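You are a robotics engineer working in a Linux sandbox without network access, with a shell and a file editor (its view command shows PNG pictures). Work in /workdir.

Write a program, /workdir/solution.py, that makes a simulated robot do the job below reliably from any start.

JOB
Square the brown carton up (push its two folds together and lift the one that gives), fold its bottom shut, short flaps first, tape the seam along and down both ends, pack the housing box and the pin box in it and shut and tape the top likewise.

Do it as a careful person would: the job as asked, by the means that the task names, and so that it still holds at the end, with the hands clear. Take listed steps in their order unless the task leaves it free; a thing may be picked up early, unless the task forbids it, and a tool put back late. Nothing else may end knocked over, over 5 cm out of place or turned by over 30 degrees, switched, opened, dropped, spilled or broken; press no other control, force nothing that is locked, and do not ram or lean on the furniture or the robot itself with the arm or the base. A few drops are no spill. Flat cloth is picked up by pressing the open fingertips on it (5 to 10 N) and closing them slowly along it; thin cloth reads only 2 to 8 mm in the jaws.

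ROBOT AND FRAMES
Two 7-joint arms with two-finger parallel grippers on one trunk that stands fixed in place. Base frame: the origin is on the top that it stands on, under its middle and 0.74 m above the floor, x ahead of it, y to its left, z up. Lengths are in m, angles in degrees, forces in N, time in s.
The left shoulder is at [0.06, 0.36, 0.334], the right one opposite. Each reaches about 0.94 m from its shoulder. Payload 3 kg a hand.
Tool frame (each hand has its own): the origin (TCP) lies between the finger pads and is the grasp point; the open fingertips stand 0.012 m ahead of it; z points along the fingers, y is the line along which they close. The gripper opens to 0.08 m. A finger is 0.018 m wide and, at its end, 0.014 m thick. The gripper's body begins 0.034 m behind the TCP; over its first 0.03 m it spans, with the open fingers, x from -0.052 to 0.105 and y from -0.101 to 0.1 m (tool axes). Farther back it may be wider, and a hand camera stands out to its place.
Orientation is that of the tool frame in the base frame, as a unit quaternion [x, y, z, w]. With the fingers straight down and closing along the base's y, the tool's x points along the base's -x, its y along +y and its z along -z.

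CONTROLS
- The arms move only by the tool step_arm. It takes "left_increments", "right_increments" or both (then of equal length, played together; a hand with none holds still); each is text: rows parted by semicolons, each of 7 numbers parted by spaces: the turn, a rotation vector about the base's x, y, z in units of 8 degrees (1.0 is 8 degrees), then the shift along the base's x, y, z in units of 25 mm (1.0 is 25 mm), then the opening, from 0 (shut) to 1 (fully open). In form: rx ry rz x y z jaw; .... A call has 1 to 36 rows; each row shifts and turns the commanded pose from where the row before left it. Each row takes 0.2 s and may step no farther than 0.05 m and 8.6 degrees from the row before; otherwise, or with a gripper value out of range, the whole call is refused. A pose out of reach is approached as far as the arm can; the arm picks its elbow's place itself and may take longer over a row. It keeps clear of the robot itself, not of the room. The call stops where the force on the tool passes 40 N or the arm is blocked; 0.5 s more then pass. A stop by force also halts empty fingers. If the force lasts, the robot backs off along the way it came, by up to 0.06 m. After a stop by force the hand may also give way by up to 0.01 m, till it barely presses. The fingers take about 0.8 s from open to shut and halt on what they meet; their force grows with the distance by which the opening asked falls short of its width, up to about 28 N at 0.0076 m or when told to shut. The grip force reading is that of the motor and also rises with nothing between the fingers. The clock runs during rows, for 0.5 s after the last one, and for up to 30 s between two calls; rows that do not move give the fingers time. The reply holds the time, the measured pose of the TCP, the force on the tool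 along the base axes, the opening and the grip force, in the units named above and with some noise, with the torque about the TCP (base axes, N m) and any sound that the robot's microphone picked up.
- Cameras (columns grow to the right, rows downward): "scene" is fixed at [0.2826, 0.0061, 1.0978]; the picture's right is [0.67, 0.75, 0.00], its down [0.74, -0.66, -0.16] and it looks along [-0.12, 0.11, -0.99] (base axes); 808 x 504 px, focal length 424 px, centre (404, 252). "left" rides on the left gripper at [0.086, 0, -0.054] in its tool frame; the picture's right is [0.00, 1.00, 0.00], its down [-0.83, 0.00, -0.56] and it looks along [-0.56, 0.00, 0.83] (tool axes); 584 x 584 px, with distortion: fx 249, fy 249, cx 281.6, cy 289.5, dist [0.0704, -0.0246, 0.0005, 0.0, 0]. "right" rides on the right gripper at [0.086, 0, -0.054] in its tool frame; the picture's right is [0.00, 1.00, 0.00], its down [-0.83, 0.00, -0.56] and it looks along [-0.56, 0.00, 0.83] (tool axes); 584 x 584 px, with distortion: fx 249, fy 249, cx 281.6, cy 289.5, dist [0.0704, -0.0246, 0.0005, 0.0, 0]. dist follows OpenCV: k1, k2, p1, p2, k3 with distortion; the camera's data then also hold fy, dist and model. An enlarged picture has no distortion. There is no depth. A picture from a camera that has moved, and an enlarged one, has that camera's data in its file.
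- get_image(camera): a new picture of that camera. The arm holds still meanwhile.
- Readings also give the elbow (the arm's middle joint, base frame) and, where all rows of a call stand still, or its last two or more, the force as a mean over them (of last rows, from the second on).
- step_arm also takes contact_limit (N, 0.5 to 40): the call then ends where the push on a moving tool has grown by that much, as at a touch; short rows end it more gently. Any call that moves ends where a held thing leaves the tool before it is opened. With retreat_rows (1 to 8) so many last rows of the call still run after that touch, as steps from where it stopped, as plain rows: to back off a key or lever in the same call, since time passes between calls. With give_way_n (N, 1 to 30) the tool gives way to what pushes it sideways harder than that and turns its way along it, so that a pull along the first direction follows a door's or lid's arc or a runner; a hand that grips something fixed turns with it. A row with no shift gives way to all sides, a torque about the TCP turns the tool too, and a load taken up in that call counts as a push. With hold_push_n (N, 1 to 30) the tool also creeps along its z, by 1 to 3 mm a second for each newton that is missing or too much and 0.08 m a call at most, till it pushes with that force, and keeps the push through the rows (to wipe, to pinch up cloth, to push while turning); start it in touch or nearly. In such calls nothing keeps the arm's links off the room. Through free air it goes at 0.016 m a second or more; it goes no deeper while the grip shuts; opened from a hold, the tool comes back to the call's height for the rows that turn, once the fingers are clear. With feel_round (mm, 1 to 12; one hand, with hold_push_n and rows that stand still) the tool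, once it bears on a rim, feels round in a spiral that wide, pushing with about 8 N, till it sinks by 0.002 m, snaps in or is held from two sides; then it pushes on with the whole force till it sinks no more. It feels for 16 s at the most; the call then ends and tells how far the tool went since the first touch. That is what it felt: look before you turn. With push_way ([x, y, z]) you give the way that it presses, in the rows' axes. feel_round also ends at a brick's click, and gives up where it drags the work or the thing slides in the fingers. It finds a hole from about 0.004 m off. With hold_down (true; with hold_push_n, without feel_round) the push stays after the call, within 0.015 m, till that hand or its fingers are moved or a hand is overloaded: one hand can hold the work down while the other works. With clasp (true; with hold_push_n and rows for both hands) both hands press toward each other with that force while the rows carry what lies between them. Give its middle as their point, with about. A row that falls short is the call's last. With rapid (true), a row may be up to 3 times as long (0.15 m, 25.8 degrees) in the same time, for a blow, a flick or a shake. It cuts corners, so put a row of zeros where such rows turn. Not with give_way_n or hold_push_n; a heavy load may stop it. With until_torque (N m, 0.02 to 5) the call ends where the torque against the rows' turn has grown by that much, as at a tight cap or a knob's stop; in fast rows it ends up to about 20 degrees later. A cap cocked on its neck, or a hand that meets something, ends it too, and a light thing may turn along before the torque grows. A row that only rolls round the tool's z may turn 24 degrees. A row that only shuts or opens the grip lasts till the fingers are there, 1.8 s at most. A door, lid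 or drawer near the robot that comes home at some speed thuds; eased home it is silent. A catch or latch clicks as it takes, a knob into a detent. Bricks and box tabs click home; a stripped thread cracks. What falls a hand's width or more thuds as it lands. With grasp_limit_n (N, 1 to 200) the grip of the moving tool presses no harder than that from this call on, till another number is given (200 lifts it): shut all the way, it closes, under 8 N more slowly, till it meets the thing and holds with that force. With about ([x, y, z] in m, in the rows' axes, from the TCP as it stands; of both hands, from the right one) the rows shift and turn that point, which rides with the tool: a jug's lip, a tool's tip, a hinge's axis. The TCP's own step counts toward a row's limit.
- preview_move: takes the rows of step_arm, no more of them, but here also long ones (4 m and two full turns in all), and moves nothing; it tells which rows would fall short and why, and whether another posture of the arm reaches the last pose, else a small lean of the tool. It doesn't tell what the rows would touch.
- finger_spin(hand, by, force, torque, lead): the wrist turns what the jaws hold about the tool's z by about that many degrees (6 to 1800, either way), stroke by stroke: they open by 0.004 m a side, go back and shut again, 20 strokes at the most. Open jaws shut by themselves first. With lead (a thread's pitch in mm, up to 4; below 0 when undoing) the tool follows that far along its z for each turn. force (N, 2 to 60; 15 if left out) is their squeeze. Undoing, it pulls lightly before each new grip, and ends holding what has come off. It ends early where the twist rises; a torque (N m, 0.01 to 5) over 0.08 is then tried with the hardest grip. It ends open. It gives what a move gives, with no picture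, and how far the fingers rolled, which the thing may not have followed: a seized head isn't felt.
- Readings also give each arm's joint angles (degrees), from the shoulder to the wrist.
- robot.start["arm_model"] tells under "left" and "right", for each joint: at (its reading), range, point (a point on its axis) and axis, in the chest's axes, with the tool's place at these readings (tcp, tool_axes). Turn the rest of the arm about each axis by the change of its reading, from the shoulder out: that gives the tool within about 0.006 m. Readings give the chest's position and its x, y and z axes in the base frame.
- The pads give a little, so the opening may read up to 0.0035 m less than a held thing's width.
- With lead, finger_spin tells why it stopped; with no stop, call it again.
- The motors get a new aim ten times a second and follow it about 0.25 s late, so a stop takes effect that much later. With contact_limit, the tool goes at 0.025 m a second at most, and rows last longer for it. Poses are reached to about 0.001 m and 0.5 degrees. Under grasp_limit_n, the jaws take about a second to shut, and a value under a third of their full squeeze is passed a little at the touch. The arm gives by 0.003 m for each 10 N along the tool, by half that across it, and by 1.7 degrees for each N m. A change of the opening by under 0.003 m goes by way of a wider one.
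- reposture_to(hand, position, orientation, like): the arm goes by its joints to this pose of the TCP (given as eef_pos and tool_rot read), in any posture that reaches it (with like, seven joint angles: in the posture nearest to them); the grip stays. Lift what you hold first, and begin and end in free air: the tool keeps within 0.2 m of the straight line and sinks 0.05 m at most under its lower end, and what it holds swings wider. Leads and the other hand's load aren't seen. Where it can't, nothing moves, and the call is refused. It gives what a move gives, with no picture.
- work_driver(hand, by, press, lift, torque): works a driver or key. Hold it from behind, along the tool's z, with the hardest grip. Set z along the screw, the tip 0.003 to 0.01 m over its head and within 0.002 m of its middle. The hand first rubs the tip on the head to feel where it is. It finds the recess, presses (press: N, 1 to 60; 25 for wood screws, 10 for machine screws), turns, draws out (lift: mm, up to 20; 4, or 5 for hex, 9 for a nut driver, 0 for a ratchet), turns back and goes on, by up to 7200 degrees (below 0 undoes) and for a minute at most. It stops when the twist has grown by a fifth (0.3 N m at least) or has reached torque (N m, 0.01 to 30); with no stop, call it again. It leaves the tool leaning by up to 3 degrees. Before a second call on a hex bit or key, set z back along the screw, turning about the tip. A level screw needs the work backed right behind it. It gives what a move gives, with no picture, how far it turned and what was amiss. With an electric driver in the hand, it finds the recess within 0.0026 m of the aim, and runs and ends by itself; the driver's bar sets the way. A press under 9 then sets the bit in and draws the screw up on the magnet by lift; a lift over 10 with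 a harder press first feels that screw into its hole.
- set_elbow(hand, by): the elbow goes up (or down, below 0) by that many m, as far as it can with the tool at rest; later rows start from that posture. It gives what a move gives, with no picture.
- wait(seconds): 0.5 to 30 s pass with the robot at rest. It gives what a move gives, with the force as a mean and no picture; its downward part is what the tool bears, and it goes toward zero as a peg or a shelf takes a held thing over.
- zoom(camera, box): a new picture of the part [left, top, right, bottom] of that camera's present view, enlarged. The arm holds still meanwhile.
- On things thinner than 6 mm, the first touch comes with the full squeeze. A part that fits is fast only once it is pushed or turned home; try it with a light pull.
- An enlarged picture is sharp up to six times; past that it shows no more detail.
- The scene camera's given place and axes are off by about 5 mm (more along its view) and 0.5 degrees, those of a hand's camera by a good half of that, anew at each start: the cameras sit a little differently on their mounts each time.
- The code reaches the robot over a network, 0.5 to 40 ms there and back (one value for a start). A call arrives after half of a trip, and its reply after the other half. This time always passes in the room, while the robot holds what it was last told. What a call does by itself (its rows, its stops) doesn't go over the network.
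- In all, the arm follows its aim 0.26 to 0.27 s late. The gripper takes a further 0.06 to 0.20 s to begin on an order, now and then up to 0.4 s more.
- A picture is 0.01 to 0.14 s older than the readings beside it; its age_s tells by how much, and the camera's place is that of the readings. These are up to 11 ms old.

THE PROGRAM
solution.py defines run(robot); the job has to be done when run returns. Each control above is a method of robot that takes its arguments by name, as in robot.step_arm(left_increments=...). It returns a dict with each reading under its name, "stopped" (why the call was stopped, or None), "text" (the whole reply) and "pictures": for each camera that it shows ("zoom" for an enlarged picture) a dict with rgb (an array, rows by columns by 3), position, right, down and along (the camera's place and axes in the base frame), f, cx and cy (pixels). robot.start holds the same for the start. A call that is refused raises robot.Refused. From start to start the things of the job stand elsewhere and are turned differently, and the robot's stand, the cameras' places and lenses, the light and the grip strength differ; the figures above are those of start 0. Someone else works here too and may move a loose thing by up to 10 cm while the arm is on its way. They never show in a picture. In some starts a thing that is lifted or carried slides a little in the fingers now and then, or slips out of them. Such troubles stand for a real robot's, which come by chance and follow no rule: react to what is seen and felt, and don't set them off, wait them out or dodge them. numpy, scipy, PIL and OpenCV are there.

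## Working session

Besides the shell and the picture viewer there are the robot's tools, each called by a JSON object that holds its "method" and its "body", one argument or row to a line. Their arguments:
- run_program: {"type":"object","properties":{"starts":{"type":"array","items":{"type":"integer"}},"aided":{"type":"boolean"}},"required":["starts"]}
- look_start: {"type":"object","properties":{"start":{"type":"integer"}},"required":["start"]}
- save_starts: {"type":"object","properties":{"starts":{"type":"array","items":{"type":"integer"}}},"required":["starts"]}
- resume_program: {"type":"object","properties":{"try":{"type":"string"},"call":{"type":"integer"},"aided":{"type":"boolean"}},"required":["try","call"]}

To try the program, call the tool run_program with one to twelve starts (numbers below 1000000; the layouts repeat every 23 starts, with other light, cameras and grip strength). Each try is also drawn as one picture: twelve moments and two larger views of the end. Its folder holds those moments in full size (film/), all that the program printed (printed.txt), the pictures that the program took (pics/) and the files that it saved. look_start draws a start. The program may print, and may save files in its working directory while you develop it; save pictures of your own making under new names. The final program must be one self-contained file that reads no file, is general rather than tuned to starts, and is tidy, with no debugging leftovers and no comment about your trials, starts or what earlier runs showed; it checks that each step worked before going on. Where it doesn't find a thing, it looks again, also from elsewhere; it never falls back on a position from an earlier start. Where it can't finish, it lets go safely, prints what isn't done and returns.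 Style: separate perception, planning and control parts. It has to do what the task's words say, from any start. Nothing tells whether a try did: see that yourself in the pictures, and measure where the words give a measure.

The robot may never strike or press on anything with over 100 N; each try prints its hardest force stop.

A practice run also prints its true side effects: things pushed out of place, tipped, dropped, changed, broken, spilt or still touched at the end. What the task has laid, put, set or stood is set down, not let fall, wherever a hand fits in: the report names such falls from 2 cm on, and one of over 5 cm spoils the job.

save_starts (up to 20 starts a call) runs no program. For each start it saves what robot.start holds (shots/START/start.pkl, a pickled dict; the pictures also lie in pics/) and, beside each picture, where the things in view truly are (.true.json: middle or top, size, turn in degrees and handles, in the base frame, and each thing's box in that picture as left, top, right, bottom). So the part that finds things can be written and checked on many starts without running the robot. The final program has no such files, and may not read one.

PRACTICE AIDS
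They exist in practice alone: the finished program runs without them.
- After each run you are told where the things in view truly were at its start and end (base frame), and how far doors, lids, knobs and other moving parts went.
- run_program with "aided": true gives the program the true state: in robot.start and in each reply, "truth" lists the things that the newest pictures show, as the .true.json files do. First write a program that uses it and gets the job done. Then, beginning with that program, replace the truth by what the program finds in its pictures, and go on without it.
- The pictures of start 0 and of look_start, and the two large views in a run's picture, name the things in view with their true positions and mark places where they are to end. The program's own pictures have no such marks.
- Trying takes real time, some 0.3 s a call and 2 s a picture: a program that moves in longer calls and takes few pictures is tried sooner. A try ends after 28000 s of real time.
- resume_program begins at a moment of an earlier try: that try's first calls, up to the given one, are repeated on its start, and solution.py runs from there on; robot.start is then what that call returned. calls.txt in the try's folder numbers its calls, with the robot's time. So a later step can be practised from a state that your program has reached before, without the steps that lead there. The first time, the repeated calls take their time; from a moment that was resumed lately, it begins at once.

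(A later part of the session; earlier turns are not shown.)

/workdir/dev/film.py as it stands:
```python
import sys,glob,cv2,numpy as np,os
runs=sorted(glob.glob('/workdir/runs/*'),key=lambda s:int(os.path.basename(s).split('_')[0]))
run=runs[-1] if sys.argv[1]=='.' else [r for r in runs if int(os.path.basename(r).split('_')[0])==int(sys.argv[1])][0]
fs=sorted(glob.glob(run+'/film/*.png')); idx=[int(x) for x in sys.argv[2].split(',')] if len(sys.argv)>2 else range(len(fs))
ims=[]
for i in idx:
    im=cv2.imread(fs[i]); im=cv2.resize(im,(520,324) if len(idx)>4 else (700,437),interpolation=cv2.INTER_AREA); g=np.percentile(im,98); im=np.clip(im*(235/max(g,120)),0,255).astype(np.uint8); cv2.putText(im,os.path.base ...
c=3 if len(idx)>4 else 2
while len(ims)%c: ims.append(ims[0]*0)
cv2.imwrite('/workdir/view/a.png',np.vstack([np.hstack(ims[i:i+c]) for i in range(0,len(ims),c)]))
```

```bash
cd /workdir; cat src/e_ways.py src/f_control.py
```

```text
# ======================================================================================
# Planning: the ways of the tool
# ======================================================================================

OFF_CENTRE = 0.026                       # the hand with its camera is centred this far from the tool
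CREASE_JAWS = 0.07
TAIL = 0.057                             # the tape runs this far down the ends


def hand_down(place, camera_side):
    return pose(place, axes(-Z, camera_side))


def raised(tool, height):
    return moved(tool, Z * height)


def box_ways(frame, size, goal, height, narrow=False):
    """Ways to take a box by its long sides and set it on a goal: look, grip, lift, bring, set, leave.

    Where it is `narrow`, it is the hand with its camera that is centred on the goal.
    """
    ways, grip = [], hand_down((0.04 - size[0] / 2, 0, size[2] - 0.008), X)
    for flip, goal_flip in itertools.product((0, 180), repeat=2):
        pick = frame @ flat_pose(0, 0, flip) @ grip
        put = goal @ flat_pose(0, 0, goal_flip) @ (hand_down((-OFF_CENTRE, 0, grip[2, 3]), X) if narrow else grip)
        over = raised(put, height - goal[2, 3])
        ways.append([raised(pick, 0.14), pick, raised(pick, height), over, put, raised(over, 0.03)])
    return ways


def drag_way(press, frames, lift=0.07):
    """The tool comes down on a thing at `press` (in the thing's frame) and takes it through the frames."""
    tools = [frame @ press for frame in frames]
    return [raised(tools[0], lift), *tools, raised(tools[-1], lift)]


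def stop_pose(opening, squeeze):
    """The hand that backs the near fold, in the frame of a tube whose far fold is on the left.

    It draws back as the wall beside it rises, till its body bears on that wall.
    """
    height = 0.014 + 0.03 * np.clip((opening - 55) / 30, 0, 1)
    back = FINGER_HALF_WIDTH
    if opening > 30:
        back = max(back, 0.052 + (BOARD - (height + 0.03) * cos(opening)) / sin(opening))
    return hand_down((0.05, -LENGTH / 2 - back + squeeze, height), -Y)


def lift_pose(opening, squeeze):
    """The shut hand that lifts the far fold, in the same frame. It swings round as the fold rises."""
    lean, swing = 33, 80 * np.clip((opening - 15) / 65, 0, 1)
    to_wrist = X * cos(swing) - Y * sin(swing)
    rotation = axes(-to_wrist * sin(lean) - Z * cos(lean), -to_wrist)
    y, z = tube_section(opening)[2] + (BOARD * sin(opening) - squeeze - 0.002 * cos(opening), 0.002)
    beside = 0.012 * cos(swing) + FINGER_HALF_WIDTH / cos(lean) * sin(swing)
    return pose(vec(0.04, y + beside, z) - rotation[:, 2] * 0.004, rotation)


def clasp_pose(arm, centre, roll, lean, lean_to=0, gap=0.0):
    """Shut fingertips on an end wall, opposite `centre` (a pose).

    The wrist leans off the wall's normal, forward (`lean_to` 0) or upward (90). At roll 0
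    the camera is on top, and a positive roll brings the carton's front end up.
    """
    toward = vec(cos(lean_to), 0, sin(lean_to))
    rotation = turn(np.cross(toward, Y), lean) @ axes(Y, Z) @ turn(Z, -roll)
    normal = rotation[1]
    corner = (FINGER_HALF_WIDTH * abs(normal[0]) + FINGER_THICKNESS * abs(normal[1])) / normal[2]
    place = -Y * (LENGTH / 2 + BOARD + gap) - rotation[:, 2] * (FINGER_TIP + corner)
    return centre @ mirrored(pose(place, rotation), -arm)


def on_flap(radius, bend):
    """A point of a flap's outer face, in its hinge's frame."""
    return turn(X, -bend) @ vec(0, -BOARD, radius)


def edge_ways(carton, flap, bends):
    """The shut fingertips ride on the flap's free edge and lead it round its hinge.

    The hand fits between the upright long flaps only lengthwise and beside their middle.
    """
    hinge = carton.frame @ carton.hinge(flap)
    if flap in SHORT_FLAPS:
        hands = [hand_down(-camera * OFF_CENTRE - Y * 0.005, camera) for camera in (X, -X)]
    else:
        hands = [hand_down(X * along - Y * 0.001, -Y) for along in (0, 0.04, -0.04)]
    return [[hinge @ moved(hand, on_flap(FLAP, bend) + Z * FINGER_TIP) for bend in bends] for hand in hands]


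def crease_ways(carton, flap):
    """One open finger takes a sprung short flap down inside, while the other passes outside."""
    hinge = carton.frame @ carton.hinge(flap)
    points = [on_flap(0.062, bend) - Y * (CREASE_JAWS / 2 + FINGER_THICKNESS) for bend in range(40, 91, 10)]
    points += [on_flap(0.048, bend) - Y * CREASE_JAWS / 2 for bend in (102, 114, 126, 138)]
    return [[hinge @ hand_down(point - camera * OFF_CENTRE + Z * FINGER_TIP, camera) for point in points]
            for camera in (X, -X)]


def press_pose(x, y, top, yaw, lean=0, lean_to=Y):
    """Fingertips on a thing's top, the camera `yaw` from +y, the wrist leaning toward `lean_to`."""
    rotation = turn(np.cross(Z, lean_to), lean) @ turn(Z, yaw) @ axes(-Z, Y)
    corner = np.abs(rotation[2, :2]) @ (FINGER_HALF_WIDTH, FINGER_THICKNESS)
    return pose(vec(x, y, top + corner) - rotation[:, 2] * FINGER_TIP, rotation)


def hold_ways(carton):
    """Open fingers come down astride the seam, one on each long flap."""
    presses = [carton.frame @ press_pose(0, y, carton.top, skew + camera, lean, turn(Z, skew) @ Y)
               for y in (-0.085, -0.05) for skew, lean in ((0, 0), (0, 30), (25, 15), (25, 30)) for camera in (0, 180)]
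    return [[raised(press, 0.075), press] for press in presses]


def backstop_ways(carton):
    """Shut fingers come down on the taped end of the carton, beside the seam."""
    presses = [carton.frame @ press_pose(x, y, carton.top, yaw, lean, lean_to)
               for x, y in ((-0.05, 0.04), (-0.05, 0.085), (0.05, 0.085)) for yaw in (0, 90, 180, 270)
               for lean, lean_to in ((0, Y), (25, Y), (25, -X), (25, X))]
    return [[raised(press, 0.03), press] for press in presses]


def gun_grip(lean=9):
    """The tool in the gun's frame: on the handle next to the roll, leaning toward its butt."""
    return pose((-0.045, -0.015, 0.001), axes(vec(sin(lean), 0, -cos(lean)), -X))


def gun_way(frame):
    """Down to the lying gun's handle."""
    pick = raised(frame, GUN_HALF_THICKNESS) @ gun_grip()
    return [raised(pick, 0.045), pick]


def gun_pose(y, z, slope):
    """The upright gun in the carton's frame: its roller at (y, z), its handle `slope` up from +y."""
    rotation = axes(X, -Y * cos(slope) - Z * sin(slope))
    return pose(vec(0, y, z) - rotation @ ROLLER, rotation)


def tape_legs(carton, grip):
    """The tool's way for each leg of a run of tape, from the +y end to the -y end."""
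    def leg(*stations):
        stations = np.array(stations, float) + (0, carton.top, 0)
        fine = [stations[0]]
        for start, end in zip(stations, stations[1:]):
            fine += list(np.linspace(start, end, int(abs(end[2] - start[2]) / 3) + 2)[1:])
        return [carton.frame @ gun_pose(*station) @ grip for station in fine]

    edge, r = LENGTH / 2 + BOARD, ROLLER_RADIUS
    wall = edge + r
    return {"near": leg((wall + 0.02, -TAIL, 47), (wall + 0.008, -TAIL, 47)),
            "up": leg((wall, -TAIL, 47), (wall, -0.02, 47), (wall, 0, 54)),
            "over": leg(*((edge + r * cos(a), r * sin(a), 54 + a / 11) for a in (0, 30, 60, 90))),
            "lock": leg((edge, r, 62), (edge - 0.03, r, 66)),
            "along": leg((edge - 0.03, r, 66), (0.02 - edge, r, 136)),
            "end": leg((0.02 - edge, r, 136), (-edge, r, 138)),
            "round": leg(*((-edge - r * sin(a), r * cos(a), 138 + a / 45) for a in (0, 30, 60, 90))),
            "down": leg((-wall, 0, 140), (-wall, -TAIL, 140)),
            "cut": leg((-wall, -TAIL, 140), (-wall, -TAIL, 133), (-wall - 0.004, -TAIL, 125)),
            "away": leg((-wall - 0.004, -TAIL, 125), (-wall - 0.025, -TAIL + 0.01, 125))}


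def gun_load(grip):
    return np.c_[carry_points(np.linalg.inv(grip), GUN_SPHERES[:, :3]), GUN_SPHERES[:, 3]]


@dataclass
class TapePlan:
    legs: dict
    gun: Option
    holder: Option
    backstop: Option

    @property
    def score(self):
        scores = [min(option.score, 1) for option in (self.gun, self.holder, self.backstop)]
        return min(scores) + 0.05 * np.mean(scores)


def plan_taping(room, arm, carton, grip):
    """Postures for the gun's arm, and for the other one as it holds the carton at each end, or None."""
    legs = tape_legs(carton, grip)
    shut = replace(carton, bends=dict.fromkeys(carton.bends, 90))
    room = Room({**room.joints, -arm: REST}, {arm: gun_load(grip), -arm: NO_LOAD},
                {**room.blocks, CARTON: [Block.around(*board) for board in shut.boards()]})
    way = sum(legs.values(), [])
    counts = np.cumsum([len(subdivide(leg, *FINE)) - 1 for leg in legs.values()])
    locked, at_end = (counts[list(legs).index(name)] for name in ("lock", "along"))

    guns = [gun for gun in options(room, arm, way, (CARTON,), spacing=4) if gun.score > 0]
    if not guns:
        return None
    holders, backstops = ([option for way in ways for option in options(room, -arm, way, (CARTON,)) if option.score > 0]
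                          for ways in (hold_ways(carton), backstop_ways(carton)))

    def beside(helpers, gun_path):
        ends = np.array([helper.path[-1] for helper in helpers])
        gaps = room.with_arm(arm, gun_path[::-6]).clearance(-arm, ends, (CARTON,))
        return max((replace(helper, score=min(helper.score, gap / 0.03)) for helper, gap in zip(helpers, gaps)),
                   key=lambda helper: helper.score)

    plans = [TapePlan(legs, gun, beside(holders, gun.path[:locked + 3]), beside(backstops[::2], gun.path[at_end:]))
             for gun in guns[:8] if holders and backstops]
    return max(plans, key=lambda plan: plan.score, default=None)
# ======================================================================================
# Control
# ======================================================================================

class Rig:
    """The robot's controls in terms of poses. It keeps the arms of its room up to date."""

    def __init__(self, robot):
        self.robot, self.readings, self.sounds = robot, {}, ""
        self.room = Room({})
        self._note(robot.start)
        self.jaws = dict.fromkeys(ARM_NAME, JAW_SPAN)

    def _note(self, reply):
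        self.readings.update(reply)
        self.room.joints.update({arm: np.array(self._read(arm, "joint angles")) for arm in ARM_NAME})
        self.sounds += " ".join(line for line in reply.get("text", "").splitlines() if line.startswith("heard"))
        return reply

    def _read(self, arm, name):
        return self.readings[f"{ARM_NAME[arm]}_{name}"]

    def _judge(self, reply):
        """Whether a call has ended at a touch that was asked for. Other stops are troubles."""
        stop = self._note(reply)["stopped"]
        if stop and "held thing left" in stop:
            raise Dropped("a thing slipped out of the fingers")
        if stop and "as much as was asked" not in stop:
            raise Trouble(stop)
        if "out of reach" in reply["text"]:
            raise Trouble("an arm fell short of its aim")
        return bool(stop)

    def tool(self, arm):
        return pose(self._read(arm, "eef_pos"), Rotation.from_quat(self._read(arm, "tool_rot")).as_matrix())

    def force(self, arm):
        return np.array(self._read(arm, "contact_force"))

    def opening(self, arm):
        return self._read(arm, "opening")

    def listen(self):
        """The sounds since the last time of listening."""
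        sounds, self.sounds = self.sounds, ""
        return sounds

    def view(self, arm=None):
        """A new view from a hand's camera, or from the scene camera."""
        camera = ARM_NAME.get(arm, "scene")
        return View(self._note(self.robot.get_image(camera=camera))["pictures"][camera], self.room.blockers(arm))

    def play(self, ways, stride=0.02, swing=5, rest=1, **manner):
        """Shifts and turns each hand as its way does, from wherever it is aimed now."""
        rows = {arm: [] for arm in ways}
        for leg in range(max(map(len, ways.values())) - 1):
            ends = {arm: [way[min(leg + i, len(way) - 1)] for i in (0, 1)] for arm, way in ways.items()}
            count = max(steps_between(*pair, stride, swing) for pair in ends.values())
            for arm, pair in ends.items():
                shift, spin = difference(*pair)
                rows[arm] += [np.r_[spin / 8, shift / 0.025] / count] * count
        for arm in ways:
            rows[arm] = [" ".join(f"{value:.5f}" for value in (*row, self.jaws[arm] / JAW_SPAN))
                         for row in rows[arm] + [np.zeros(6)] * rest]
        for first in range(0, max(map(len, rows.values())), 36):
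            increments = {f"{ARM_NAME[arm]}_increments": "; ".join(rows[arm][first:first + 36]) for arm in ways}
            try:
                if self._judge(self.robot.step_arm(**increments, **manner)):
                    return True
            except self.robot.Refused as refusal:
                raise Trouble(f"a move was refused: {refusal}") from refusal
        return False

    def go(self, ways, **manner):
        """Leads each hand from where it is through the poses of its way."""
        return self.play({arm: [self.tool(arm), *way] for arm, way in ways.items()}, **manner)

    def shift(self, arm, by, **manner):
        return self.go({arm: [moved(self.tool(arm), by)]}, **manner)

    def feel(self, arm, by, force=2.5, stride=0.002):
        """Creeps along a shift till the tool touches something; tells whether it has."""
        return self.shift(arm, by, stride=stride, contact_limit=force)

    def bear(self, arm, direction, force, way=None, rest=8, **manner):
        """Pushes in a direction with a steady force, at rest or along a way."""
        self.play({arm: way or [self.tool(arm)]}, rest=rest, hold_push_n=force,
                  push_way=[float(value) for value in direction], **manner)

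    def set_jaws(self, jaws, rest=4):
        self.jaws.update(jaws)
        self.go({arm: [] for arm in jaws}, rest=rest)

    def travel(self, arm, goal):
        """Takes an arm to a posture, round whatever is in the way."""
        for attempt in range(6):
            try:
                for corner in route(self.room, arm, goal, seed=attempt) or ():
                    self._swing(arm, corner, 25 if attempt else 55)
            except self.robot.Refused:
                continue
            if np.abs(self.room.joints[arm] - goal).max() < 15:
                return
        raise Trouble(f"the {ARM_NAME[arm]} arm found no way")

    def _swing(self, arm, goal, most):
        start = self.room.joints[arm]
        for joints in np.linspace(start, goal, int(np.ceil((np.abs(goal - start).max() - 0.3) / most)) + 1)[1:]:
            tool = tool_pose(arm, joints)
            self._judge(self.robot.reposture_to(
                hand=ARM_NAME[arm], position=tool[:3, 3].tolist(), like=joints.tolist(),
                orientation=Rotation.from_matrix(tool[:3, :3]).as_quat().tolist()))

    def begin(self, arm, ways, touch=()):
        """Takes an arm to the beginning of the best of the ways, and returns that way."""
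        found = [option for way in ways for option in options(self.room, arm, way, touch)]
        for option in ranked(self.room, arm, found)[:4]:
            if route(self.room, arm, option.path[0]):
                self.travel(arm, option.path[0])
                return option.way
        raise Trouble(f"the {ARM_NAME[arm]} arm cannot get at it")

    def begin_both(self, ways, touch):
        pair = paired(self.room, ways, touch)
        if not pair:
            raise Trouble("the arms cannot both get at it")
        self.rest(list(pair)[1])
        for arm, option in pair.items():
            self.travel(arm, option.path[0])

    def rest(self, *arms):
        for arm in arms:
            self.travel(arm, REST)
```

```bash
cd /workdir; sed -n 1,290p src/g_job.py
```

```text
# ======================================================================================
# The job: keeping track of the things
# ======================================================================================

FINDERS = {"housing box": lambda view: find_box(view, "blue", BOX_SIZE["housing box"]),
           "pin box": lambda view: find_box(view, "green", BOX_SIZE["pin box"]),
           GUN: lambda view: find_gun(view), CARTON: lambda view: find_flat_carton(view)}
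EXTENTS = {**{name: box_shape(size)[0] for name, size in BOX_SIZE.items()},
           GUN: cuboid((-0.154, -0.063, 0), (0.154, 0.063, 2 * GUN_HALF_THICKNESS)),
           CARTON: cuboid((-OPEN_END, -(LENGTH + WIDTH) / 2, 0), (OPEN_END, (LENGTH + WIDTH) / 2, 3 * BOARD))}
ASIDE = {"housing box": (0.25, 0.268), "pin box": (0.265, 0.358)}      # on the side away from the gun
OVERBEND = 101
WORK_X = 0.2                             # the carton is worked on here, between the arms and clear of the post


class Bench:
    """Knows where the things are, and looks for them."""

    def __init__(self, rig):
        self.rig, self.room, self.frames = rig, rig.room, {}

    def put(self, name, frame):
        self.frames[name] = frame
        self.room.blocks[name] = [Block.around(frame, EXTENTS[name])]

    def put_tube(self, frame, side, opening):
        self.room.blocks[CARTON] = [Block.around(frame, tube_shape(opening, side)[0])]

    def put_carton(self, carton):
        self.room.blocks[CARTON] = [Block.around(*board) for board in carton.boards()]

    def view_from(self, arm, tools):
        self.rig.begin(arm, [[tool] for tool in tools])
        return self.rig.view(arm)

    def view_over(self, arm, place, height):
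        sides = [turn(Z, yaw) @ X for yaw in range(0, 360, 45)]
        return self.view_from(arm, [hand_down(vec(*place[:2], height) + 0.02 * side, side) for side in sides])

    def overviews(self, arm):
        """A view ahead, and one over the arm's own side of the table."""
        return [self.view_from(arm, [hand_down((0.32, arm * 0.13, 0.52), -X)]),
                self.view_from(arm, [hand_down((0.27, arm * 0.36, 0.48), X)])]

    def pick_out(self, name, views):
        match = max(map(FINDERS[name], views), key=lambda m: m.agreement * m.visible)
        if match.good(0.6, 0.6):
            self.put(name, flat_pose(*match.values))
        return match.good(0.6, 0.6)

    def search(self, name, arms=(LEFT, RIGHT)):
        """Looks for a thing from place after place."""
        self.rig.rest(*arms)
        if self.pick_out(name, [self.rig.view()]):
            return
        for arm in arms:
            for place in ((0.2, 0), (0.25, arm * 0.3), (0.2, arm * 0.6), (0, arm * 0.6), (0.45, arm * 0.3)):
                if self.pick_out(name, [self.view_over(arm, place, 0.45)]):
                    return
            self.rig.rest(arm)
        raise Trouble(f"the {name} is nowhere to be seen")

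    def survey(self):
        views = []
        for arm in ARM_NAME:
            views += self.overviews(arm)
        leaflet = find_leaflet(views[::2])
        if leaflet:
            frame, first, last = leaflet
            self.room.blocks["leaflet"] = [Block.around(frame, cuboid((-0.008, first, 0), (0.05, last, LEAFLET_HEIGHT)))]
        for name in FINDERS:
            if not self.pick_out(name, views):
                self.search(name)
        votes = [giving_side(view, self.frames[CARTON]) for view in views]
        return LEFT if sum(votes) > 0 else RIGHT

    def look_at(self, arm, name, height=0.36):
        if not self.pick_out(name, [self.view_over(arm, self.frames[name][:2, 3] + (0.03, 0), height)]):
            self.search(name)
        return self.frames[name]

    def approach(self, arm, name, ways_for, touch):
        """Brings a hand over a thing, looks at it from there, and returns the way for where it is."""
        for _ in range(4):
            before = self.frames[name]
            self.rig.begin(arm, ways_for(before), touch)
            if not self.pick_out(name, [self.rig.view(arm)]):
                self.search(name)
                continue
            here = self.rig.tool(arm)
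            near = [way for way in ways_for(self.frames[name]) if steps_between(here, way[0], 0.025, 12) == 1]
            found = [option for way in near
                     for option in options(self.room, arm, [here, *way], touch, self.room.joints[arm][None])]
            if ranked(self.room, arm, found):
                return ranked(self.room, arm, found)[0].way[1:]
        raise Trouble(f"the {name} is out of reach")


# ======================================================================================
# The job: its steps
# ======================================================================================

class Job:
    def __init__(self, robot):
        self.rig = Rig(robot)
        self.room, self.bench = self.rig.room, Bench(self.rig)
        self.side = self.tube = self.carton = None

    def steps(self):
        return [("look the table over", self.survey),
                ("set the boxes aside", self.park_boxes),
                ("draw the flat carton to the middle", self.draw_flat_carton),
                ("square the carton up", self.square_up),
                ("stand it bottom up", self.stand_up),
                ("fold the bottom's short flaps", self.fold_short_flaps),
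                ("fold the bottom's long flaps", self.fold_long_flaps),
                ("bring it to the tape", self.bring_to_tape),
                ("tape the bottom", self.tape_seam),
                ("put the tape gun back", self.return_gun),
                ("turn the carton upright", self.turn_upright),
                ("pack the boxes", self.pack_boxes),
                ("fold the top's short flaps", self.fold_short_flaps),
                ("fold the top's long flaps", self.fold_long_flaps),
                ("bring it to the tape", self.bring_to_tape),
                ("tape the top", self.tape_seam),
                ("put the tape gun back", self.return_gun)]

    def attempt(self, step):
        for tries_left in range(3, -1, -1):
            try:
                return step()
            except Trouble as trouble:
                print(f"Trouble: {trouble}.")
                self.clear_hands()
                if not tries_left:
                    raise

    def clear_hands(self):
        for arm in ARM_NAME:
            if self.rig.tool(arm)[2, 3] < 0.3:
                self.rig.shift(arm, Z * 0.08, stride=0.01)

    def survey(self):
        self.rig.go({arm: [raised(self.rig.tool(arm), 0.14)] for arm in ARM_NAME}, stride=0.04)
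        self.rig.rest(LEFT, RIGHT)
        self.side = self.bench.survey()
        self.rig.rest(-self.side)

    # ---- the boxes

    def park_boxes(self):
        for name in sorted(BOX_SIZE, key=lambda name: -self.bench.frames[name][0, 3]):
            self.carry_box(name, mirrored(flat_pose(*ASIDE[name], 0), -self.side), 0.045)

    def drag(self, arm, way, force=6):
        """Follows a drag way with the fingertips pressed on the thing."""
        rig = self.rig
        rig.go({arm: [way[0], raised(way[1], 0.012)]}, stride=0.01)
        if not rig.feel(arm, -Z * 0.02):
            raise Trouble("the fingertips found nothing to drag")
        rig.bear(arm, -Z, force)
        rig.bear(arm, -Z, force, way[1:-1], rest=1, stride=0.01, swing=2.5)
        rig.shift(arm, way[-1][:3, 3] - way[-2][:3, 3])

    def carry_box(self, name, goal, height, narrow=False):
        rig, arm, size, touch = self.rig, self.side, BOX_SIZE[name], (name, "table") + (CARTON,) * narrow

        def grip_ways(frame):
            return box_ways(frame, size, goal, height, narrow)

        def drag_ways(frame):
            start = flat_pose(*frame[:2, 3], 0)
            out = flat_pose(WORK_X, np.clip(start[1, 3], -0.15, 0.15), 0)
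            return [drag_way(press_pose(0, 0, size[2], yaw, 35, turn(Z, arm * toward) @ X), [start, out])
                    for yaw in (0, 180, 180 - arm * 90) for toward in (0, 45)]

        if best_score(self.room, arm, grip_ways(self.bench.frames[name]), touch) < 0.08:
            way = self.bench.approach(arm, name, drag_ways, touch)
            rig.set_jaws({arm: 0})
            self.drag(arm, way)
            self.bench.put(name, moved(self.bench.frames[name], way[-2][:3, 3] - way[1][:3, 3]))
        rig.set_jaws({arm: JAW_SPAN - 0.004})
        above, pick, lifted, over, put, away = self.bench.approach(arm, name, grip_ways, touch)
        rig.go({arm: [above, raised(pick, 0.045)]})
        if rig.go({arm: [pick]}, stride=0.005, contact_limit=6):
            raise Trouble(f"a finger met something beside the {name}")
        rig.set_jaws({arm: 0}, rest=6)
        if abs(rig.opening(arm) + 0.002 - size[1]) > 0.005:
            raise Trouble(f"the fingers missed the {name}")
        rig.go({arm: [lifted, over, raised(put, 0.012)]}, stride=0.015)
        if not rig.feel(arm, -Z * 0.02):
            raise Trouble(f"the {name} found no ground")
        rig.set_jaws({arm: JAW_SPAN - 0.004})
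        self.bench.put(name, goal)
        rig.go({arm: [away]})

    # ---- squaring up

    def find_tube(self, arm, opening):
        """Looks at the carton on its long wall, and tells how far it is open."""
        middle = carry_points(self.tube, tube_shape(opening, self.side)[0].mean(0))
        match = fit_tube(self.bench.view_over(arm, middle, 0.36 + 2 * middle[2]), self.tube, self.side, opening)
        if not match.good():
            raise Trouble("the carton is not where it was left")
        self.tube = flat_pose(*match.values[:3])
        self.bench.put_tube(self.tube, self.side, match.values[3])
        return match.values[3]

    def draw_flat_carton(self):
        side, arm, bench = self.side, -self.side, self.bench
        goal = flat_pose(WORK_X, side * (WIDTH / 2 - 0.04), 0)
        self.rig.rest(side)
        for _ in range(4):
            frame = bench.look_at(arm, CARTON)
            if steps_between(frame, goal, 0.012, 3) == 1:
                self.tube = frame @ pose(-Y * side * WIDTH / 2)
                return
            frames = [frame, flat_pose(WORK_X, 0.6 * frame[1, 3] + 0.4 * goal[1, 3], 0), goal]
            self.rig.set_jaws({arm: JAW_SPAN})
            self.drag(arm, self.rig.begin(arm, [drag_way(press_pose(x, -side * y, 3 * BOARD, yaw), frames) for x in (0, 0.05)
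                                                for y in (0.05, 0.11) for yaw in range(0, 360, 90)], (CARTON, "table")))
            bench.put(CARTON, goal)
        raise Trouble("the flat carton does not come to the middle")

    def square_up(self):
        rig, side = self.rig, self.side

        def ways(*stations):
            return {arm: [self.tube @ mirrored(hand(*station), side) for station in stations]
                    for arm, hand in ((-side, stop_pose), (side, lift_pose))}

        plan = ways((2, -0.015), *((opening, 0) for opening in range(2, 93, 10)))
        rig.begin_both({arm: [raised(way[0], 0.05), *way] for arm, way in plan.items()}, (CARTON, "table"))
        rig.set_jaws({-side: 0.06, side: 0})
        rig.go({arm: [raised(way[0], 0.02)] for arm, way in plan.items()})
        if rig.go({arm: way[:1] for arm, way in plan.items()}, stride=0.004, contact_limit=8):
            raise Trouble("a hand came down on the carton")
        squeeze = 0.002
        rig.go(ways((2, squeeze)), stride=0.004, rest=3)
        while (force := side * rig.force(side)[1]) < 21:
            if squeeze > 0.016:
                raise Trouble("the hands found no carton between them")
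            step = np.clip((24 - force) / 5000, 0.0005, 0.003)
            rig.play(ways((2, squeeze), (2, squeeze + step)), rest=3)
            squeeze += step
        stations = [(opening, squeeze - np.interp(opening, (5, 10, 20, 30, 40), (0, 0.0005, 0.002, 0.004, 0.005)))
                    for opening in (2, 5, 10, 20, 30, 40, 50, 60, 70, 80, 93)]
        for leg in zip(stations, stations[1:]):
            rig.play(ways(*leg), stride=0.005, rest=3)
            if leg[1][0] > 25 and side * rig.force(side)[1] > 25:
                raise Trouble("the fold does not give")
        rig.go({-side: [moved(rig.tool(-side), -side * Y * 0.01), moved(rig.tool(-side), -side * Y * 0.035 + Z * 0.02)]}, stride=0.005)
        corner = [self.tube @ mirrored(pose(np.r_[0, tube_section(opening)[2]]), side) for opening in (93, 97, OVERBEND, 97, 93)]
        rig.play({side: corner[:3]}, stride=0.004, rest=3)
        rig.view()
        print("over", rig.force(side), rig.tool(side)[:3, 3])
        rig.play({side: corner[2:]}, stride=0.004)
        rig.shift(side, 0.04 * Z + 0.02 * side * Y, stride=0.005)
        self.bench.put_tube(self.tube, side, 90)
        rig.rest(side)
        if abs(self.find_tube(-side, 90) - 90) > 12:
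            raise Trouble("the carton does not stay square")

    # ---- turning it over

    def clasp(self, stations):
        """Takes the carton between the fingertips through stations (centre, roll, lean, lean_to)."""
        rig = self.rig

        def off(arm, station):
            return raised(clasp_pose(arm, *station, gap=0.016), 0.012)

        ways = {arm: [clasp_pose(arm, *station) for station in stations] for arm in ARM_NAME}
        rig.set_jaws(dict.fromkeys(ARM_NAME, 0))
        rig.begin_both({arm: [off(arm, stations[0]), *way, off(arm, stations[-1])] for arm, way in ways.items()}, (CARTON,))
        rig.go({arm: [clasp_pose(arm, *stations[0], gap=gap) for gap in (0.008, 0.002)] for arm in ARM_NAME}, stride=0.004)
        rig.go({arm: [] for arm in ARM_NAME}, rest=10, clasp=True, hold_push_n=10)
        rig.play(ways, stride=0.01, clasp=True, hold_push_n=10)
        rig.go({arm: [moved(rig.tool(arm), arm * Y * 0.008), moved(rig.tool(arm), arm * Y * 0.018 + Z * 0.012)]
                for arm in ARM_NAME}, stride=0.004)

    def stand_up(self):
        start, air, end = raised(self.tube, WIDTH / 2 + BOARD), pose((0.235, 0, 0.19)), pose((WORK_X, 0, OPEN_END))
        roll = 97 * self.side
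        self.clasp([(start, 0, 26, 8), (raised(start, 0.03), 0, 26, 8)]
                   + [(air, part, 26, 8) for part in np.linspace(0, roll, 11)]
                   + [(raised(end, 0.02), roll, 26, 8), (end, roll, 26, 8)])
        self.carton = Carton(WORK_X, 0, 0, OPEN_END)
        self.bench.put_carton(self.carton)
        self.rig.rest(self.side)
```

```bash
cd /workdir; sed -n 290,510p src/g_job.py; cat dev/drive.py; cat solution.py
```

```text
        self.rig.rest(self.side)
        self.find_carton(-self.side)

    def find_carton(self, arm):
        carton = self.carton
        carton, match = fit_carton(self.bench.view_over(arm, (carton.x, carton.y), carton.middle + OPEN_END + 0.17), carton)
        if not match.good():
            raise Trouble("the carton is not where it was left")
        self.carton = carton
        self.bench.put_carton(carton)
        return carton

    def shift_carton(self, goal):
        """Slides the standing carton to a place, with light fingertips on its long flaps."""
        rig, arm = self.rig, -self.side
        for _ in range(5):
            carton = self.carton
            if steps_between(carton.frame, goal, 0.004, 1.2) == 1:
                return
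            presses = [press_pose(0, 0, carton.top + 0.045 * cos(carton.bends["+x"]) / sin(carton.bends["+x"]), yaw) for yaw in (0, 180)]
            way = rig.begin(arm, [drag_way(press, [carton.frame, goal]) for press in presses], (CARTON,))
            rig.set_jaws({arm: JAW_SPAN})
            self.drag(arm, way, force=5)
            self.carton = replace(carton, x=goal[0, 3], y=goal[1, 3], yaw=yaw_of(goal))
            self.bench.put_carton(self.carton)
            self.find_carton(arm)

    def turn_upright(self):
        self.find_carton(-self.side)
        self.shift_carton(flat_pose(WORK_X, 0, 0))
        carton, below = self.carton, 0.019
        start, air = raised(carton.frame, carton.middle - below), pose((0.235, 0, 0.18))
        middle = SHUT_END + 0.0015
        end = pose((WORK_X, 0, middle + below))
        self.clasp([(start, 176, 27, 9), (raised(start, 0.025), 176, 27, 9)]
                   + [(air, roll, 27, 9) for roll in np.linspace(176, -18, 21)]
                   + [(raised(end, 0.03), -18, 27, 20), (end, -18, 27, 20)])
        self.carton = Carton(WORK_X, 0, 0, middle)
        self.bench.put_carton(self.carton)
        self.rig.rest(self.side)
        self.find_carton(-self.side)

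    def pack_boxes(self):
        floor = 2 * BOARD
        for name, size in BOX_SIZE.items():
            carton = self.find_carton(-self.side)
            self.rig.rest(-self.side)
            self.carry_box(name, raised(carton.frame, floor), carton.middle + OPEN_END + 0.015, narrow=True)
            self.rig.rest(self.side)
            floor += size[2]
        self.find_carton(-self.side)

    # ---- the flaps

    def set_bend(self, flap, bend):
        self.carton.bends[flap] = bend
        self.bench.put_carton(self.carton)

    def fold_flap(self, flap):
        """Leads an upright flap down to level by its edge. It springs half way back."""
        rig, arm = self.rig, -self.side
        ways = [[raised(way[0], 0.03), *way] for way in edge_ways(self.carton, flap, range(0, 91, 5))]
        _, first, *arc = rig.begin(arm, ways, (CARTON,))
        rig.set_jaws({arm: 0})
        rig.go({arm: [raised(first, 0.006)]}, stride=0.01)
        if not rig.feel(arm, -Z * 0.013, force=2, stride=0.001):
            raise Trouble("the fingertips missed a flap's edge")
        arc = [raised(tool, rig.tool(arm)[2, 3] - first[2, 3] - 0.0008) for tool in arc]
        jammed = rig.go({arm: arc}, stride=0.004, rest=3, contact_limit=25)
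        borne = rig.force(arm)[2]
        print("flap", flap, first[2, 3], arc[-1][2, 3], jammed, rig.force(arm))
        if jammed or borne < 1:
            raise Trouble("a flap did not follow the fingertips")
        rig.go({arm: [*arc[:6:-2], raised(arc[7], 0.05)]}, stride=0.008)
        self.set_bend(flap, 46)
        self.find_carton(arm)

    def crease_flap(self, flap):
        """Pinches a short flap against its wall, so that it stays down by itself."""
        rig, arm = self.rig, -self.side
        ways = [[raised(way[0], 0.04), *way] for way in crease_ways(self.carton, flap)]
        way = rig.begin(arm, ways, (CARTON,))
        rig.set_jaws({arm: CREASE_JAWS})
        if rig.go({arm: way}, stride=0.005, contact_limit=20):
            raise Trouble("a finger met the carton's rim")
        for jaws in (0.05, 0.03, 0):
            rig.set_jaws({arm: jaws}, rest=3)
        rig.set_jaws({arm: 0}, rest=8)
        pinched = rig.opening(arm)
        print("crease", flap, pinched, rig.force(arm))
        for jaws in (0.03, 0.05, CREASE_JAWS):
            rig.set_jaws({arm: jaws}, rest=2)
        rig.go({arm: [way[-3], way[-5], raised(way[-5], 0.1)]}, stride=0.008)
        if not 0.007 < pinched < 0.025:
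            raise Trouble("a short flap escaped the pinch")
        self.set_bend(flap, 93)
        self.find_carton(arm)

    def fold_short_flaps(self):
        for flap in SHORT_FLAPS:
            if self.carton.bends[flap] < 20:
                self.fold_flap(flap)
            if self.carton.bends[flap] < 80:
                self.crease_flap(flap)

    def fold_long_flaps(self):
        for flap in LONG_FLAPS:
            if self.carton.bends[flap] < 20:
                self.fold_flap(flap)

    # ---- the tape

    def bring_to_tape(self):
        def rating(carton):
            plan = plan_taping(self.room, self.side, carton, gun_grip())
            return plan.score if plan else -1

        places = [replace(self.carton, x=x, y=0.024 * self.side, yaw=self.side - 2, shear=0) for x in (0.205, 0.19, 0.18)]
        self.shift_carton(max(places, key=rating).frame)

    def free_gun(self):
        """Looks at the gun, and slides it a little if it lies too near the arm's foot to be gripped."""
        rig, arm, touch = self.rig, self.side, (GUN, "table")
        for _ in range(3):
            frame = self.bench.look_at(arm, GUN)
            outward = frame[:2, 3] - (SHOULDER[0], -arm * SHOULDER[1])
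            spots = [frame] + [moved(frame, np.r_[outward / np.linalg.norm(outward) * by, 0]) for by in (0.02, 0.03, 0.06)]
            spot = next((spot for spot in spots if best_score(self.room, arm, [gun_way(spot)], touch) > 0.2), None)
            if spot is frame:
                return frame
            if spot is None:
                break
            presses = [press_pose(*ROLL[:2], 2 * GUN_HALF_THICKNESS, yaw, lean, X) for yaw in (0, 90, 180) for lean in (15, 35)]
            rig.set_jaws({arm: 0})
            self.drag(arm, rig.begin(arm, [drag_way(press, [frame, spot], 0.03) for press in presses], touch), force=8)
            self.bench.put(GUN, spot)
        raise Trouble("the tape gun is out of reach")

    def take_gun(self):
        rig, arm, grip = self.rig, self.side, gun_grip()
        above, pick = rig.begin(arm, [gun_way(self.free_gun())], (GUN, "table"))
        rig.set_jaws({arm: 0.06})
        if rig.go({arm: [pick]}, stride=0.005, contact_limit=6):
            raise Trouble("a finger met something beside the tape gun's handle")
        rig.set_jaws({arm: 0}, rest=8)
        if not 0.017 < rig.opening(arm) < 0.025:
            raise Trouble("the fingers missed the tape gun's handle")
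        self.gun_home = pick
        del self.room.blocks[GUN]
        self.room.loads[arm] = gun_load(grip)
        rig.go({arm: [above]}, stride=0.01)

    def return_gun(self):
        rig, arm, home = self.rig, self.side, self.gun_home
        rig.begin(arm, [[raised(home, 0.045), home]], ("table",))
        rig.go({arm: [raised(home, 0.015)]}, stride=0.01)
        if not rig.feel(arm, -Z * 0.025, force=3):
            raise Trouble("the tape gun found no ground")
        rig.set_jaws({arm: 0.06}, rest=6)
        self.room.loads[arm] = NO_LOAD
        self.bench.put(GUN, self.bench.frames[GUN])
        rig.shift(arm, Z * 0.05)
        rig.rest(arm)

    def hold(self, option, jaws, force):
        """The free hand presses on the carton's top, and keeps that up."""
        rig, arm = self.rig, -self.side
        rig.travel(arm, option.path[0])
        rig.set_jaws({arm: jaws})
        press = option.way[-1]
        rig.go({arm: [raised(press, 0.006)]}, stride=0.005, contact_limit=30)
        rig.bear(arm, -Z, force, rest=12, hold_down=True)
        return rig.tool(arm)[2, 3] - press[2, 3]

    def tape_seam(self):
        rig, arm, carton = self.rig, self.side, self.carton
        plan = plan_taping(self.room, arm, carton, gun_grip())
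        if not plan or plan.score <= 0:
            raise Trouble("the arms have no room to tape")
        print("plan", plan.score, plan.gun.score, plan.holder.score, plan.backstop.score)
        legs, along = plan.legs, carton.frame[:3, 1]
        gap = self.hold(plan.holder, JAW_SPAN, 25)
        print("hold", gap)
        if gap > 0.004:
            raise Trouble("the long flaps do not shut")
        self.bench.put_carton(replace(carton, bends=dict.fromkeys(carton.bends, 90)))
        self.take_gun()
        rig.travel(arm, plan.gun.path[0])
        rig.go({arm: legs["near"]}, stride=0.005)
        if not rig.feel(arm, -along * 0.025, force=3):
            raise Trouble("the roller found no wall")
        rig.listen()
        rig.bear(arm, -along, 7)
        rig.bear(arm, -along, 7, legs["up"], rest=1, stride=0.004, swing=2)
        print("up", rig.listen())
        rig.play({arm: legs["over"]}, stride=0.003)
        rig.bear(arm, -Z, 10)
        rig.bear(arm, -Z, 10, legs["lock"], rest=1, stride=0.004)
        print("lock", rig.listen())
        rig.shift(-arm, Z * 0.012, stride=0.004)
        rig.rest(-arm)
        rig.bear(arm, -Z, 10, rest=5)
        rig.bear(arm, -Z, 10, legs["along"], rest=1, stride=0.005, swing=2)
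        print("along", rig.listen())
        self.hold(plan.backstop, 0, 20)
        rig.bear(arm, -Z, 10, rest=5)
        rig.bear(arm, -Z, 10, legs["end"], rest=1, stride=0.004)
        rig.play({arm: legs["round"]}, stride=0.003)
        rig.bear(arm, along, 6)
        rig.bear(arm, along, 6, legs["down"], rest=1, stride=0.004)
        print("down", rig.listen())
        rig.bear(arm, along, 6, legs["cut"], rest=6, swing=1.5)
        print("cut", rig.listen())
        rig.play({arm: legs["away"]}, stride=0.005)
        rig.shift(-arm, Z * 0.03, stride=0.006)
        rig.rest(-arm)
        self.carton = replace(carton, bends=dict.fromkeys(carton.bends, 90))
"""dev harness: logs, pickles the job at each stage, resumes."""
import sys,pickle,json,time,os,traceback,glob
sys.path.insert(0,'/workdir/dev')
import numpy as np, main
from main import *
np.set_printoptions(precision=4,suppress=True,linewidth=200)
class Proxy:
    def __init__(s,robot,n0=0,verbose=False):
        s._r=robot; s.n=n0; s.start=robot.start; s.Refused=robot.Refused; s.truth=robot.start.get('truth'); s.verbose=verbose; s.t=robot.start['time_s']; s.pic=0
    def __getattr__(s,name):
        f=getattr(s._r,name)
        def call(**kw):
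            try: r=f(**kw)
            except s.Refused as e:
                print(f'   [{s.n}] REFUSED {name} {str(e)[:100]}'); raise
            s.n+=1; s.t=r.get('time_s',s.t)
            if name in('get_image','zoom'):
                s.pic+=1
                if 'truth' in r: s.truth=r['truth']
                if kw.get('camera')=='scene': print(f'   [{s.n}|pic{s.pic}] scene',truth('carton'))
            extra=[l[:130] for l in r.get('text','').split('\n') if name in('step_arm','reposture_to','wait') and l and not l.startswith(('time_s','left_','right_','chest')) and 'so far' not in l and 'joints allow' not in l]
            if name=='step_arm' and (s.verbose or [e for e in extra if 'as much as' not in e]):
                hs=[h for h in('left','right') if h+'_increments' in kw]
                print(f'   [{s.n}]',*[f"{h[0]} p{np.round(r[h+'_eef_pos'],4).tolist()} F{r[h+'_contact_force']} o{r[h+'_opening']}" for h in hs],{k:v for k,v in kw.items() if 'incr' not in k and k!='push_way'} or '',*extra)
            elif extra and name!='step_arm': print(f'   [{s.n}] {name}',*extra)
            return r
        return call
P=None; QUIET=[False]
def short(n): return n.replace('brown carton','C').replace(' bottom flap','B').replace(' top flap','T').replace(' wall','W').replace('left','l').replace('right','r').replace('front','f').replace('back','k').replace(' ','')
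def truth(*keys):
    if keys==('carton',):
        T={short(t['name']):t for t in P.truth or [] if 'carton' in t['name']}
        W=[np.array(T[k]['centre']) for k in('ClW','CrW','CfW','CkW') if k in T]
        return ' '.join(f"{k[1:]}:"+(f"{t['now']:.0f}" if 'now' in t else f"{t.get('centre',t.get('top'))},{t.get('yaw')}") for k,t in sorted(T.items()))
    return ' '.join(f"{short(t['name'])}:"+(f"{t['now']:.0f}" if 'now' in t else f"{t.get('centre',t.get('top'))},{t.get('yaw')}"+(f",t{t['tilt']}" if t.get('tilt') else '')) for t in sorted(P.truth or [],key=lambda t:t['name']) if any(k in t['name'] for k in keys))
def spy(name,keys):
    f=getattr(main,name)
    def g(*a,**k):
        r=f(*a,**k); m=r[-1] if isinstance(r,tuple) else r
        if QUIET[0]: return r
        if name=='find_box': keys[:]=[{'blue':'housing','green':'pin box'}[a[1]]]
        print(f'   [{P.n}|pic{P.pic}] {name}',(f'{m.values.round(3).tolist()} a{m.agreement:.2f} v{m.visible:.2f}' if isinstance(m,Match) else m),'|',truth(*keys)); return r
    setattr(main,name,g)
def spies():
    for n,k in (('find_box',['box']),('find_gun',['gun']),('find_flat_carton',['carton']),('fit_tube',['carton']),('fit_carton',['carton'])): spy(n,k)
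    rk=main.ranked
    def ranked(room,arm,found):
        r=rk(room,arm,found)
        if not r or r[0].score<0.5: print(f'   [{P.n}] plan {ARM_NAME[arm]}',f'{r[0].score:.2f} {r[0].path[0].round().astype(int).tolist()}' if r else f'NONE best {max([o.score for o in found],default=-9):.2f}')
        return r
    main.ranked=ranked
def run(robot,resume=None,until=None,verbose=False,extra=None):
    global P
    spies()
    if resume:
        k,n,job=pickle.load(open(glob.glob(f'/workdir/runs/{resume[0]:03d}_*/state_{resume[1]}.pkl')[0],'rb')); P=Proxy(robot,n,verbose); job.rig.robot=P
    else: k=0; P=Proxy(robot,0,verbose); job=Job(P)
    steps=job.steps()
    try:
        for i in range(k,len(steps)+1):
            job.rig.robot=None; pickle.dump((i,P.n,job),open(f'state_{i}.pkl','wb')); job.rig.robot=P
            if i==len(steps) or i==until: print(f'== reached {i} call {P.n} t {P.t:.0f}'); break
            print(f'== {i} {steps[i][0]} call {P.n} t {P.t:.0f}'); QUIET[0]=i==0; job.attempt(steps[i][1])
        if extra: extra(job,P)
    except Exception:
        print('FAILED',''.join(traceback.format_exc().splitlines(True)[-9:]))
import sys; sys.path.insert(0,'/workdir/dev')
import drive
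def run(robot): drive.run(robot,resume=(53,3),until=7)
```

```bash
cd /workdir; cat dev/sq.py; tail -30 runs/026_start0/printed.txt; tail -20 runs/054_start0/printed.txt
```

```text
from lib import *
def sq_pose(B,u,phi,psi,tA,tC,sq=0.0):
    """B: hinge on table (3-vector). returns (pA,RA),(pC,RC)"""
    c=lambda a:np.cos(np.radians(a)); s=lambda a:np.sin(np.radians(a))
    out=0.004+0.004*s(phi)
    Ac=B+0.24*(-u*c(psi)+Z*s(psi))+Z*0.006; Cc=B+0.17*(u*c(phi-psi)+Z*s(phi-psi))+Z*0.006
    d=unit(Cc-Ac); Ac=Ac-d*(out-sq); Cc=Cc+d*(out-sq)
    RA=frame(-Z*c(tA)+u*s(tA),-u); RC=frame(-Z*c(tC)-u*s(tC),u)
    return (Ac+RA@A(0.009,0,-0.004),RA),(Cc+RC@A(0.009,0,-0.004),RC)
def sched(phi):
    e=max(0,phi-36); psi=0.7*e; return psi,0.3*e,max(0,psi-36)
co=lambda a:np.cos(np.radians(a)); si=lambda a:np.sin(np.radians(a))
def handC(Ah,u,f,sq,tx=25,to=12,o=0.08,dz=0):
    """outer pad against fold C. Ah: hinge A on the table"""
    v=np.cross(u,Z); v=v if v[0]>0 else -v
    Rb=frame(-Z,-v); R=rot(np.cross(Z,u),to)@rot(np.cross(Z,v),tx)@Rb
    sg=np.sign(R[:,1]@u)
    C=Ah+u*(0.24+0.17*co(f)+0.004*si(f)-sq)+Z*(0.004+0.17*si(f)+dz)
    return C-R@A(0,sg*o/2,0.0095),R
def inner_tip(p,R,u,o=0.08): return p+R@A(0,-np.sign(R[:,1]@u)*(o/2+0.004),0.012)
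def handA(Ah,u,f,sq):
    z=0.014+0.03*np.clip((f-55)/30,0,1); back=max(0.009,0.052+0.004/si(f)-(z+0.034-0.004)*co(f)/si(f)) if f>30 else 0.009
    return Ah-u*(back-sq)+Z*z,frame(-Z,-u)
def walls(Ah,u,f):
    v=np.cross(u,Z); d=u*co(f)+Z*si(f); Rd=np.column_stack([d,v,np.cross(d,v)]); Ru=np.column_stack([u,v,np.cross(u,v)])
    return [(Ah+d*0.085,Rd,A(0.085,0.135,0.004)),(Ah+d*0.17+u*0.12+Z*0.004,Ru,A(0.12,0.135,0.004))]
def handC(Ah,u,f,sq,tx=30,to=0,dv=-0.02,dz=0):
    """back of the shut fingers against fold C"""
    v=np.cross(u,Z); v=v if v[0]>0 else -v
    R=rot(np.cross(Z,u),to)@rot(np.cross(Z,v),tx)@frame(-Z,-v); sg=np.sign(R[:,1]@u)
    C=Ah+v*dv+u*(0.24+0.17*co(f)+0.004*si(f)-sq)+Z*(0.006+0.17*si(f)+dz)
    return C-R@A(0,-sg*0.012,0.006),R
def handA(Ah,u,f,sq,tx=0,dv=0):
    v=np.cross(u,Z); v=v if v[0]>0 else -v
    z=0.014+0.012*si(tx)+0.03*np.clip((f-55)/30,0,1); back=max(0.009,0.052+0.004/si(f)-(z+0.034-0.004)*co(f)/si(f)) if f>30 else 0.009
    return Ah-u*(back-sq)+Z*z+v*dv,rot(np.cross(Z,v),tx)@frame(-Z,-u)
def handC(Ah,u,f,sq,tx=33,dv=0.01,dz=0,yw=80):
    """shut fingers against fold C, swinging round as it rises"""
    v=np.cross(u,Z); v=v if v[0]>0 else -v
    a=yw*np.clip((f-15)/65,0,1); w=v*co(a)-u*si(a)     # towards the wrist
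    R=frame(-w*si(tx)-Z*co(tx),-w)
    C=Ah+v*dv+u*(0.24+0.17*co(f)+0.004*si(f)-sq)+Z*(0.006+0.17*si(f)+dz)
    tip=C-R@A(0,0,0.004)
    side=0.012*co(a)+0.009/co(tx)*si(a)
    return tip+u*side,R
[1]  l p [0.2737 0.0429 0.1819] F [ 2.4  9.2 12.2] T [0.04, 0.07, -0.06] o 0.0 21.8 q [84, 4, -22, 137, -12, 71, -17]  
[2] A away l F[2.  1.8 6.9] e[-1. -2. -1.] q[84, 4, -22, 137, -12, 71, -17] r F[-0.9  0.1 -0.1] e[-199.    7.  -32.] q[26, 11, -18, 166, -134, -5, 57] 
     C:[0.24, -0.097, 0.002],88.0,0 fBf:-0.0 ftf:0.0 kBf:0.0 ktf:0.0 kw:93.5 lBf:0.4 ltf:0.3 lw:86.5 rBf:-0.0 rtf:-0.0 rw:86.5
95 [0.3 7.  5.6] [0.04, 0.05, -0.03]
105 [0.9 2.9 0.6] [0.07, 0.01, -0.02]
     C:[0.241, -0.067, 0.011],87.0,5 fBf:-0.0 ftf:0.0 kBf:0.0 ktf:0.0 kw:69.2 lBf:1.2 ltf:0.3 lw:110.8 rBf:-0.0 rtf:-0.0 rw:110.8
115 [-1.3  5.6  5.9] [0.12, 0.1, -0.09]
125 [-1.3  8.1  8.7] [-0.34, 0.1, -0.16]
130 [0.5 5.9 6.6] [-0.26, 0.06, 0.0]
     C:[0.244, -0.051, 0.033],87.0,15 fBf:-0.0 ftf:0.4 kBf:-0.6 ktf:0.0 kw:45.0 lBf:1.0 ltf:0.3 lw:135.0 rBf:-0.0 rtf:-0.0 rw:135.0
120 [-1.   5.7  4.9] [-0.19, 0.06, -0.08]
110 [1.  3.1 0.6] [0.02, -0.02, -0.06]
100 [-0.1  0.1  3.3] [0.0, 0.06, -0.02]
     C:[0.242, -0.064, 0.014],88.0,6 fBf:-0.0 ftf:0.4 kBf:-0.4 ktf:0.0 kw:65.2 lBf:1.0 ltf:0.3 lw:114.8 rBf:-0.0 rtf:-0.0 rw:114.8
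95 [-1.7 -1.5  8.6] [-0.04, 0.08, 0.01]
90 [-2.8 -1.3 12.1] [-0.07, 0.17, 0.0]
     C:[0.242, -0.065, 0.002],88.0,0 fBf:-0.0 ftf:0.4 kBf:-0.4 ktf:0.0 kw:80.7 lBf:1.0 ltf:0.2 lw:99.3 rBf:-0.0 rtf:-0.0 rw:99.3
     C:[0.242, -0.065, 0.002],88.0,0 fBf:-0.0 ftf:0.4 kBf:-0.4 ktf:0.0 kw:90.0 lBf:1.0 ltf:0.2 lw:90.0 rBf:-0.0 rtf:-0.0 rw:90.0
     C:[0.242, -0.065, 0.002],88.0,0 fBf:-0.0 ftf:0.4 kBf:-0.4 ktf:0.0 kw:90.0 lBf:1.0 ltf:0.2 lw:90.0 rBf:-0.0 rtf:-0.0 rw:90.0
     C:[0.242, -0.065, 0.002],88.0,0 fBf:-0.0 ftf:0.4 kBf:-0.4 ktf:0.0 kw:90.0 lBf:1.0 ltf:0.2 lw:90.0 rBf:-0.0 rtf:-0.0 rw:90.0
   [112|pic1] scene fB:0 fT:1 inside:[0.226, -0.051, 0.089],96.0 kB:0 kT:0 kW:84 lB:0 lT:0 lW:96 rT:-0
over [0.6 0.1 3.7] [0.2433 0.0635 0.1753]
   [122|pic2] fit_tube [0.188, -0.02, -1.194, 88.903] a0.43 v1.00 | inside:[0.22, -0.119, 0.089],88.0 kW:147
Trouble: the carton is not where it was left.
   [122] plan right NONE best -9.00
Trouble: the arms cannot both get at it.
   [122] plan right NONE best -9.00
Trouble: the arms cannot both get at it.
   [122] plan right NONE best -9.00
Trouble: the arms cannot both get at it.
FAILED                                                                           ~~~~~~~~~~~^^^^^^^^^^^^^
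  File "/workdir/dev/main.py", line 1224, in attempt
    return step()
  File "/workdir/dev/main.py", line 1326, in square_up
    rig.begin_both({arm: [raised(way[0], 0.05), *way] for arm, way in plan.items()}, (CARTON, "table"))
    ~~~~~~~~~~~~~~^^^^^^^^^^^^^^^^^^^^^^^^^^^^^^^^^^^^^^^^^^^^^^^^^^^^^^^^^^^^^^^^^^^^^^^^^^^^^^^^^^^^^
  File "/workdir/dev/main.py", line 1084, in begin_both
    raise Trouble("the arms cannot both get at it")
main.Trouble: the arms cannot both get at it
```

```bash
cd /workdir; sed -n 84,125p runs/054_start0/calls.txt | cut -c1-200; python3 dev/film.py 026 5,7,9,11; ls runs/026_start0 runs/026_start0/pics
```

```text
84 164.2 s get_image
85 165.1 s reposture_to
86 166.6 s reposture_to
87 168.1 s reposture_to
88 170.1 s reposture_to
89 172.0 s reposture_to
90 174.1 s reposture_to
91 176.1 s reposture_to
92 178.2 s reposture_to
93 180.4 s reposture_to
94 182.3 s step_arm
95 183.4 s step_arm
96 185.3 s step_arm
97 187.5 s step_arm
98 188.8 s step_arm
99 190.1 s step_arm
100 191.6 s step_arm
101 193.3 s step_arm
102 195.7 s step_arm
103 198.0 s step_arm
104 200.3 s step_arm
105 202.6 s step_arm
106 204.9 s step_arm
107 207.5 s step_arm
108 210.0 s step_arm
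109 212.7 s step_arm
110 215.2 s step_arm
111 217.6 s step_arm
112 217.6 s get_image
113 219.5 s step_arm
114 222.1 s step_arm
115 223.9 s reposture_to
116 225.8 s reposture_to
117 227.8 s reposture_to
118 230.0 s reposture_to
119 232.5 s reposture_to
120 234.9 s reposture_to
121 236.6 s reposture_to
122 236.6 s get_image
runs/026_start0:
calls.txt
film
film.png
pics
printed.txt
solution.py

runs/026_start0/pics:
085_scene.json
085_scene.png
088_scene.json
088_scene.png
091_scene.json
091_scene.png
095_scene.json
095_scene.png
099_scene.json
099_scene.png
102_scene.json
102_scene.png
104_scene.json
104_scene.png
107_scene.json
107_scene.png
110_scene.json
110_scene.png
```

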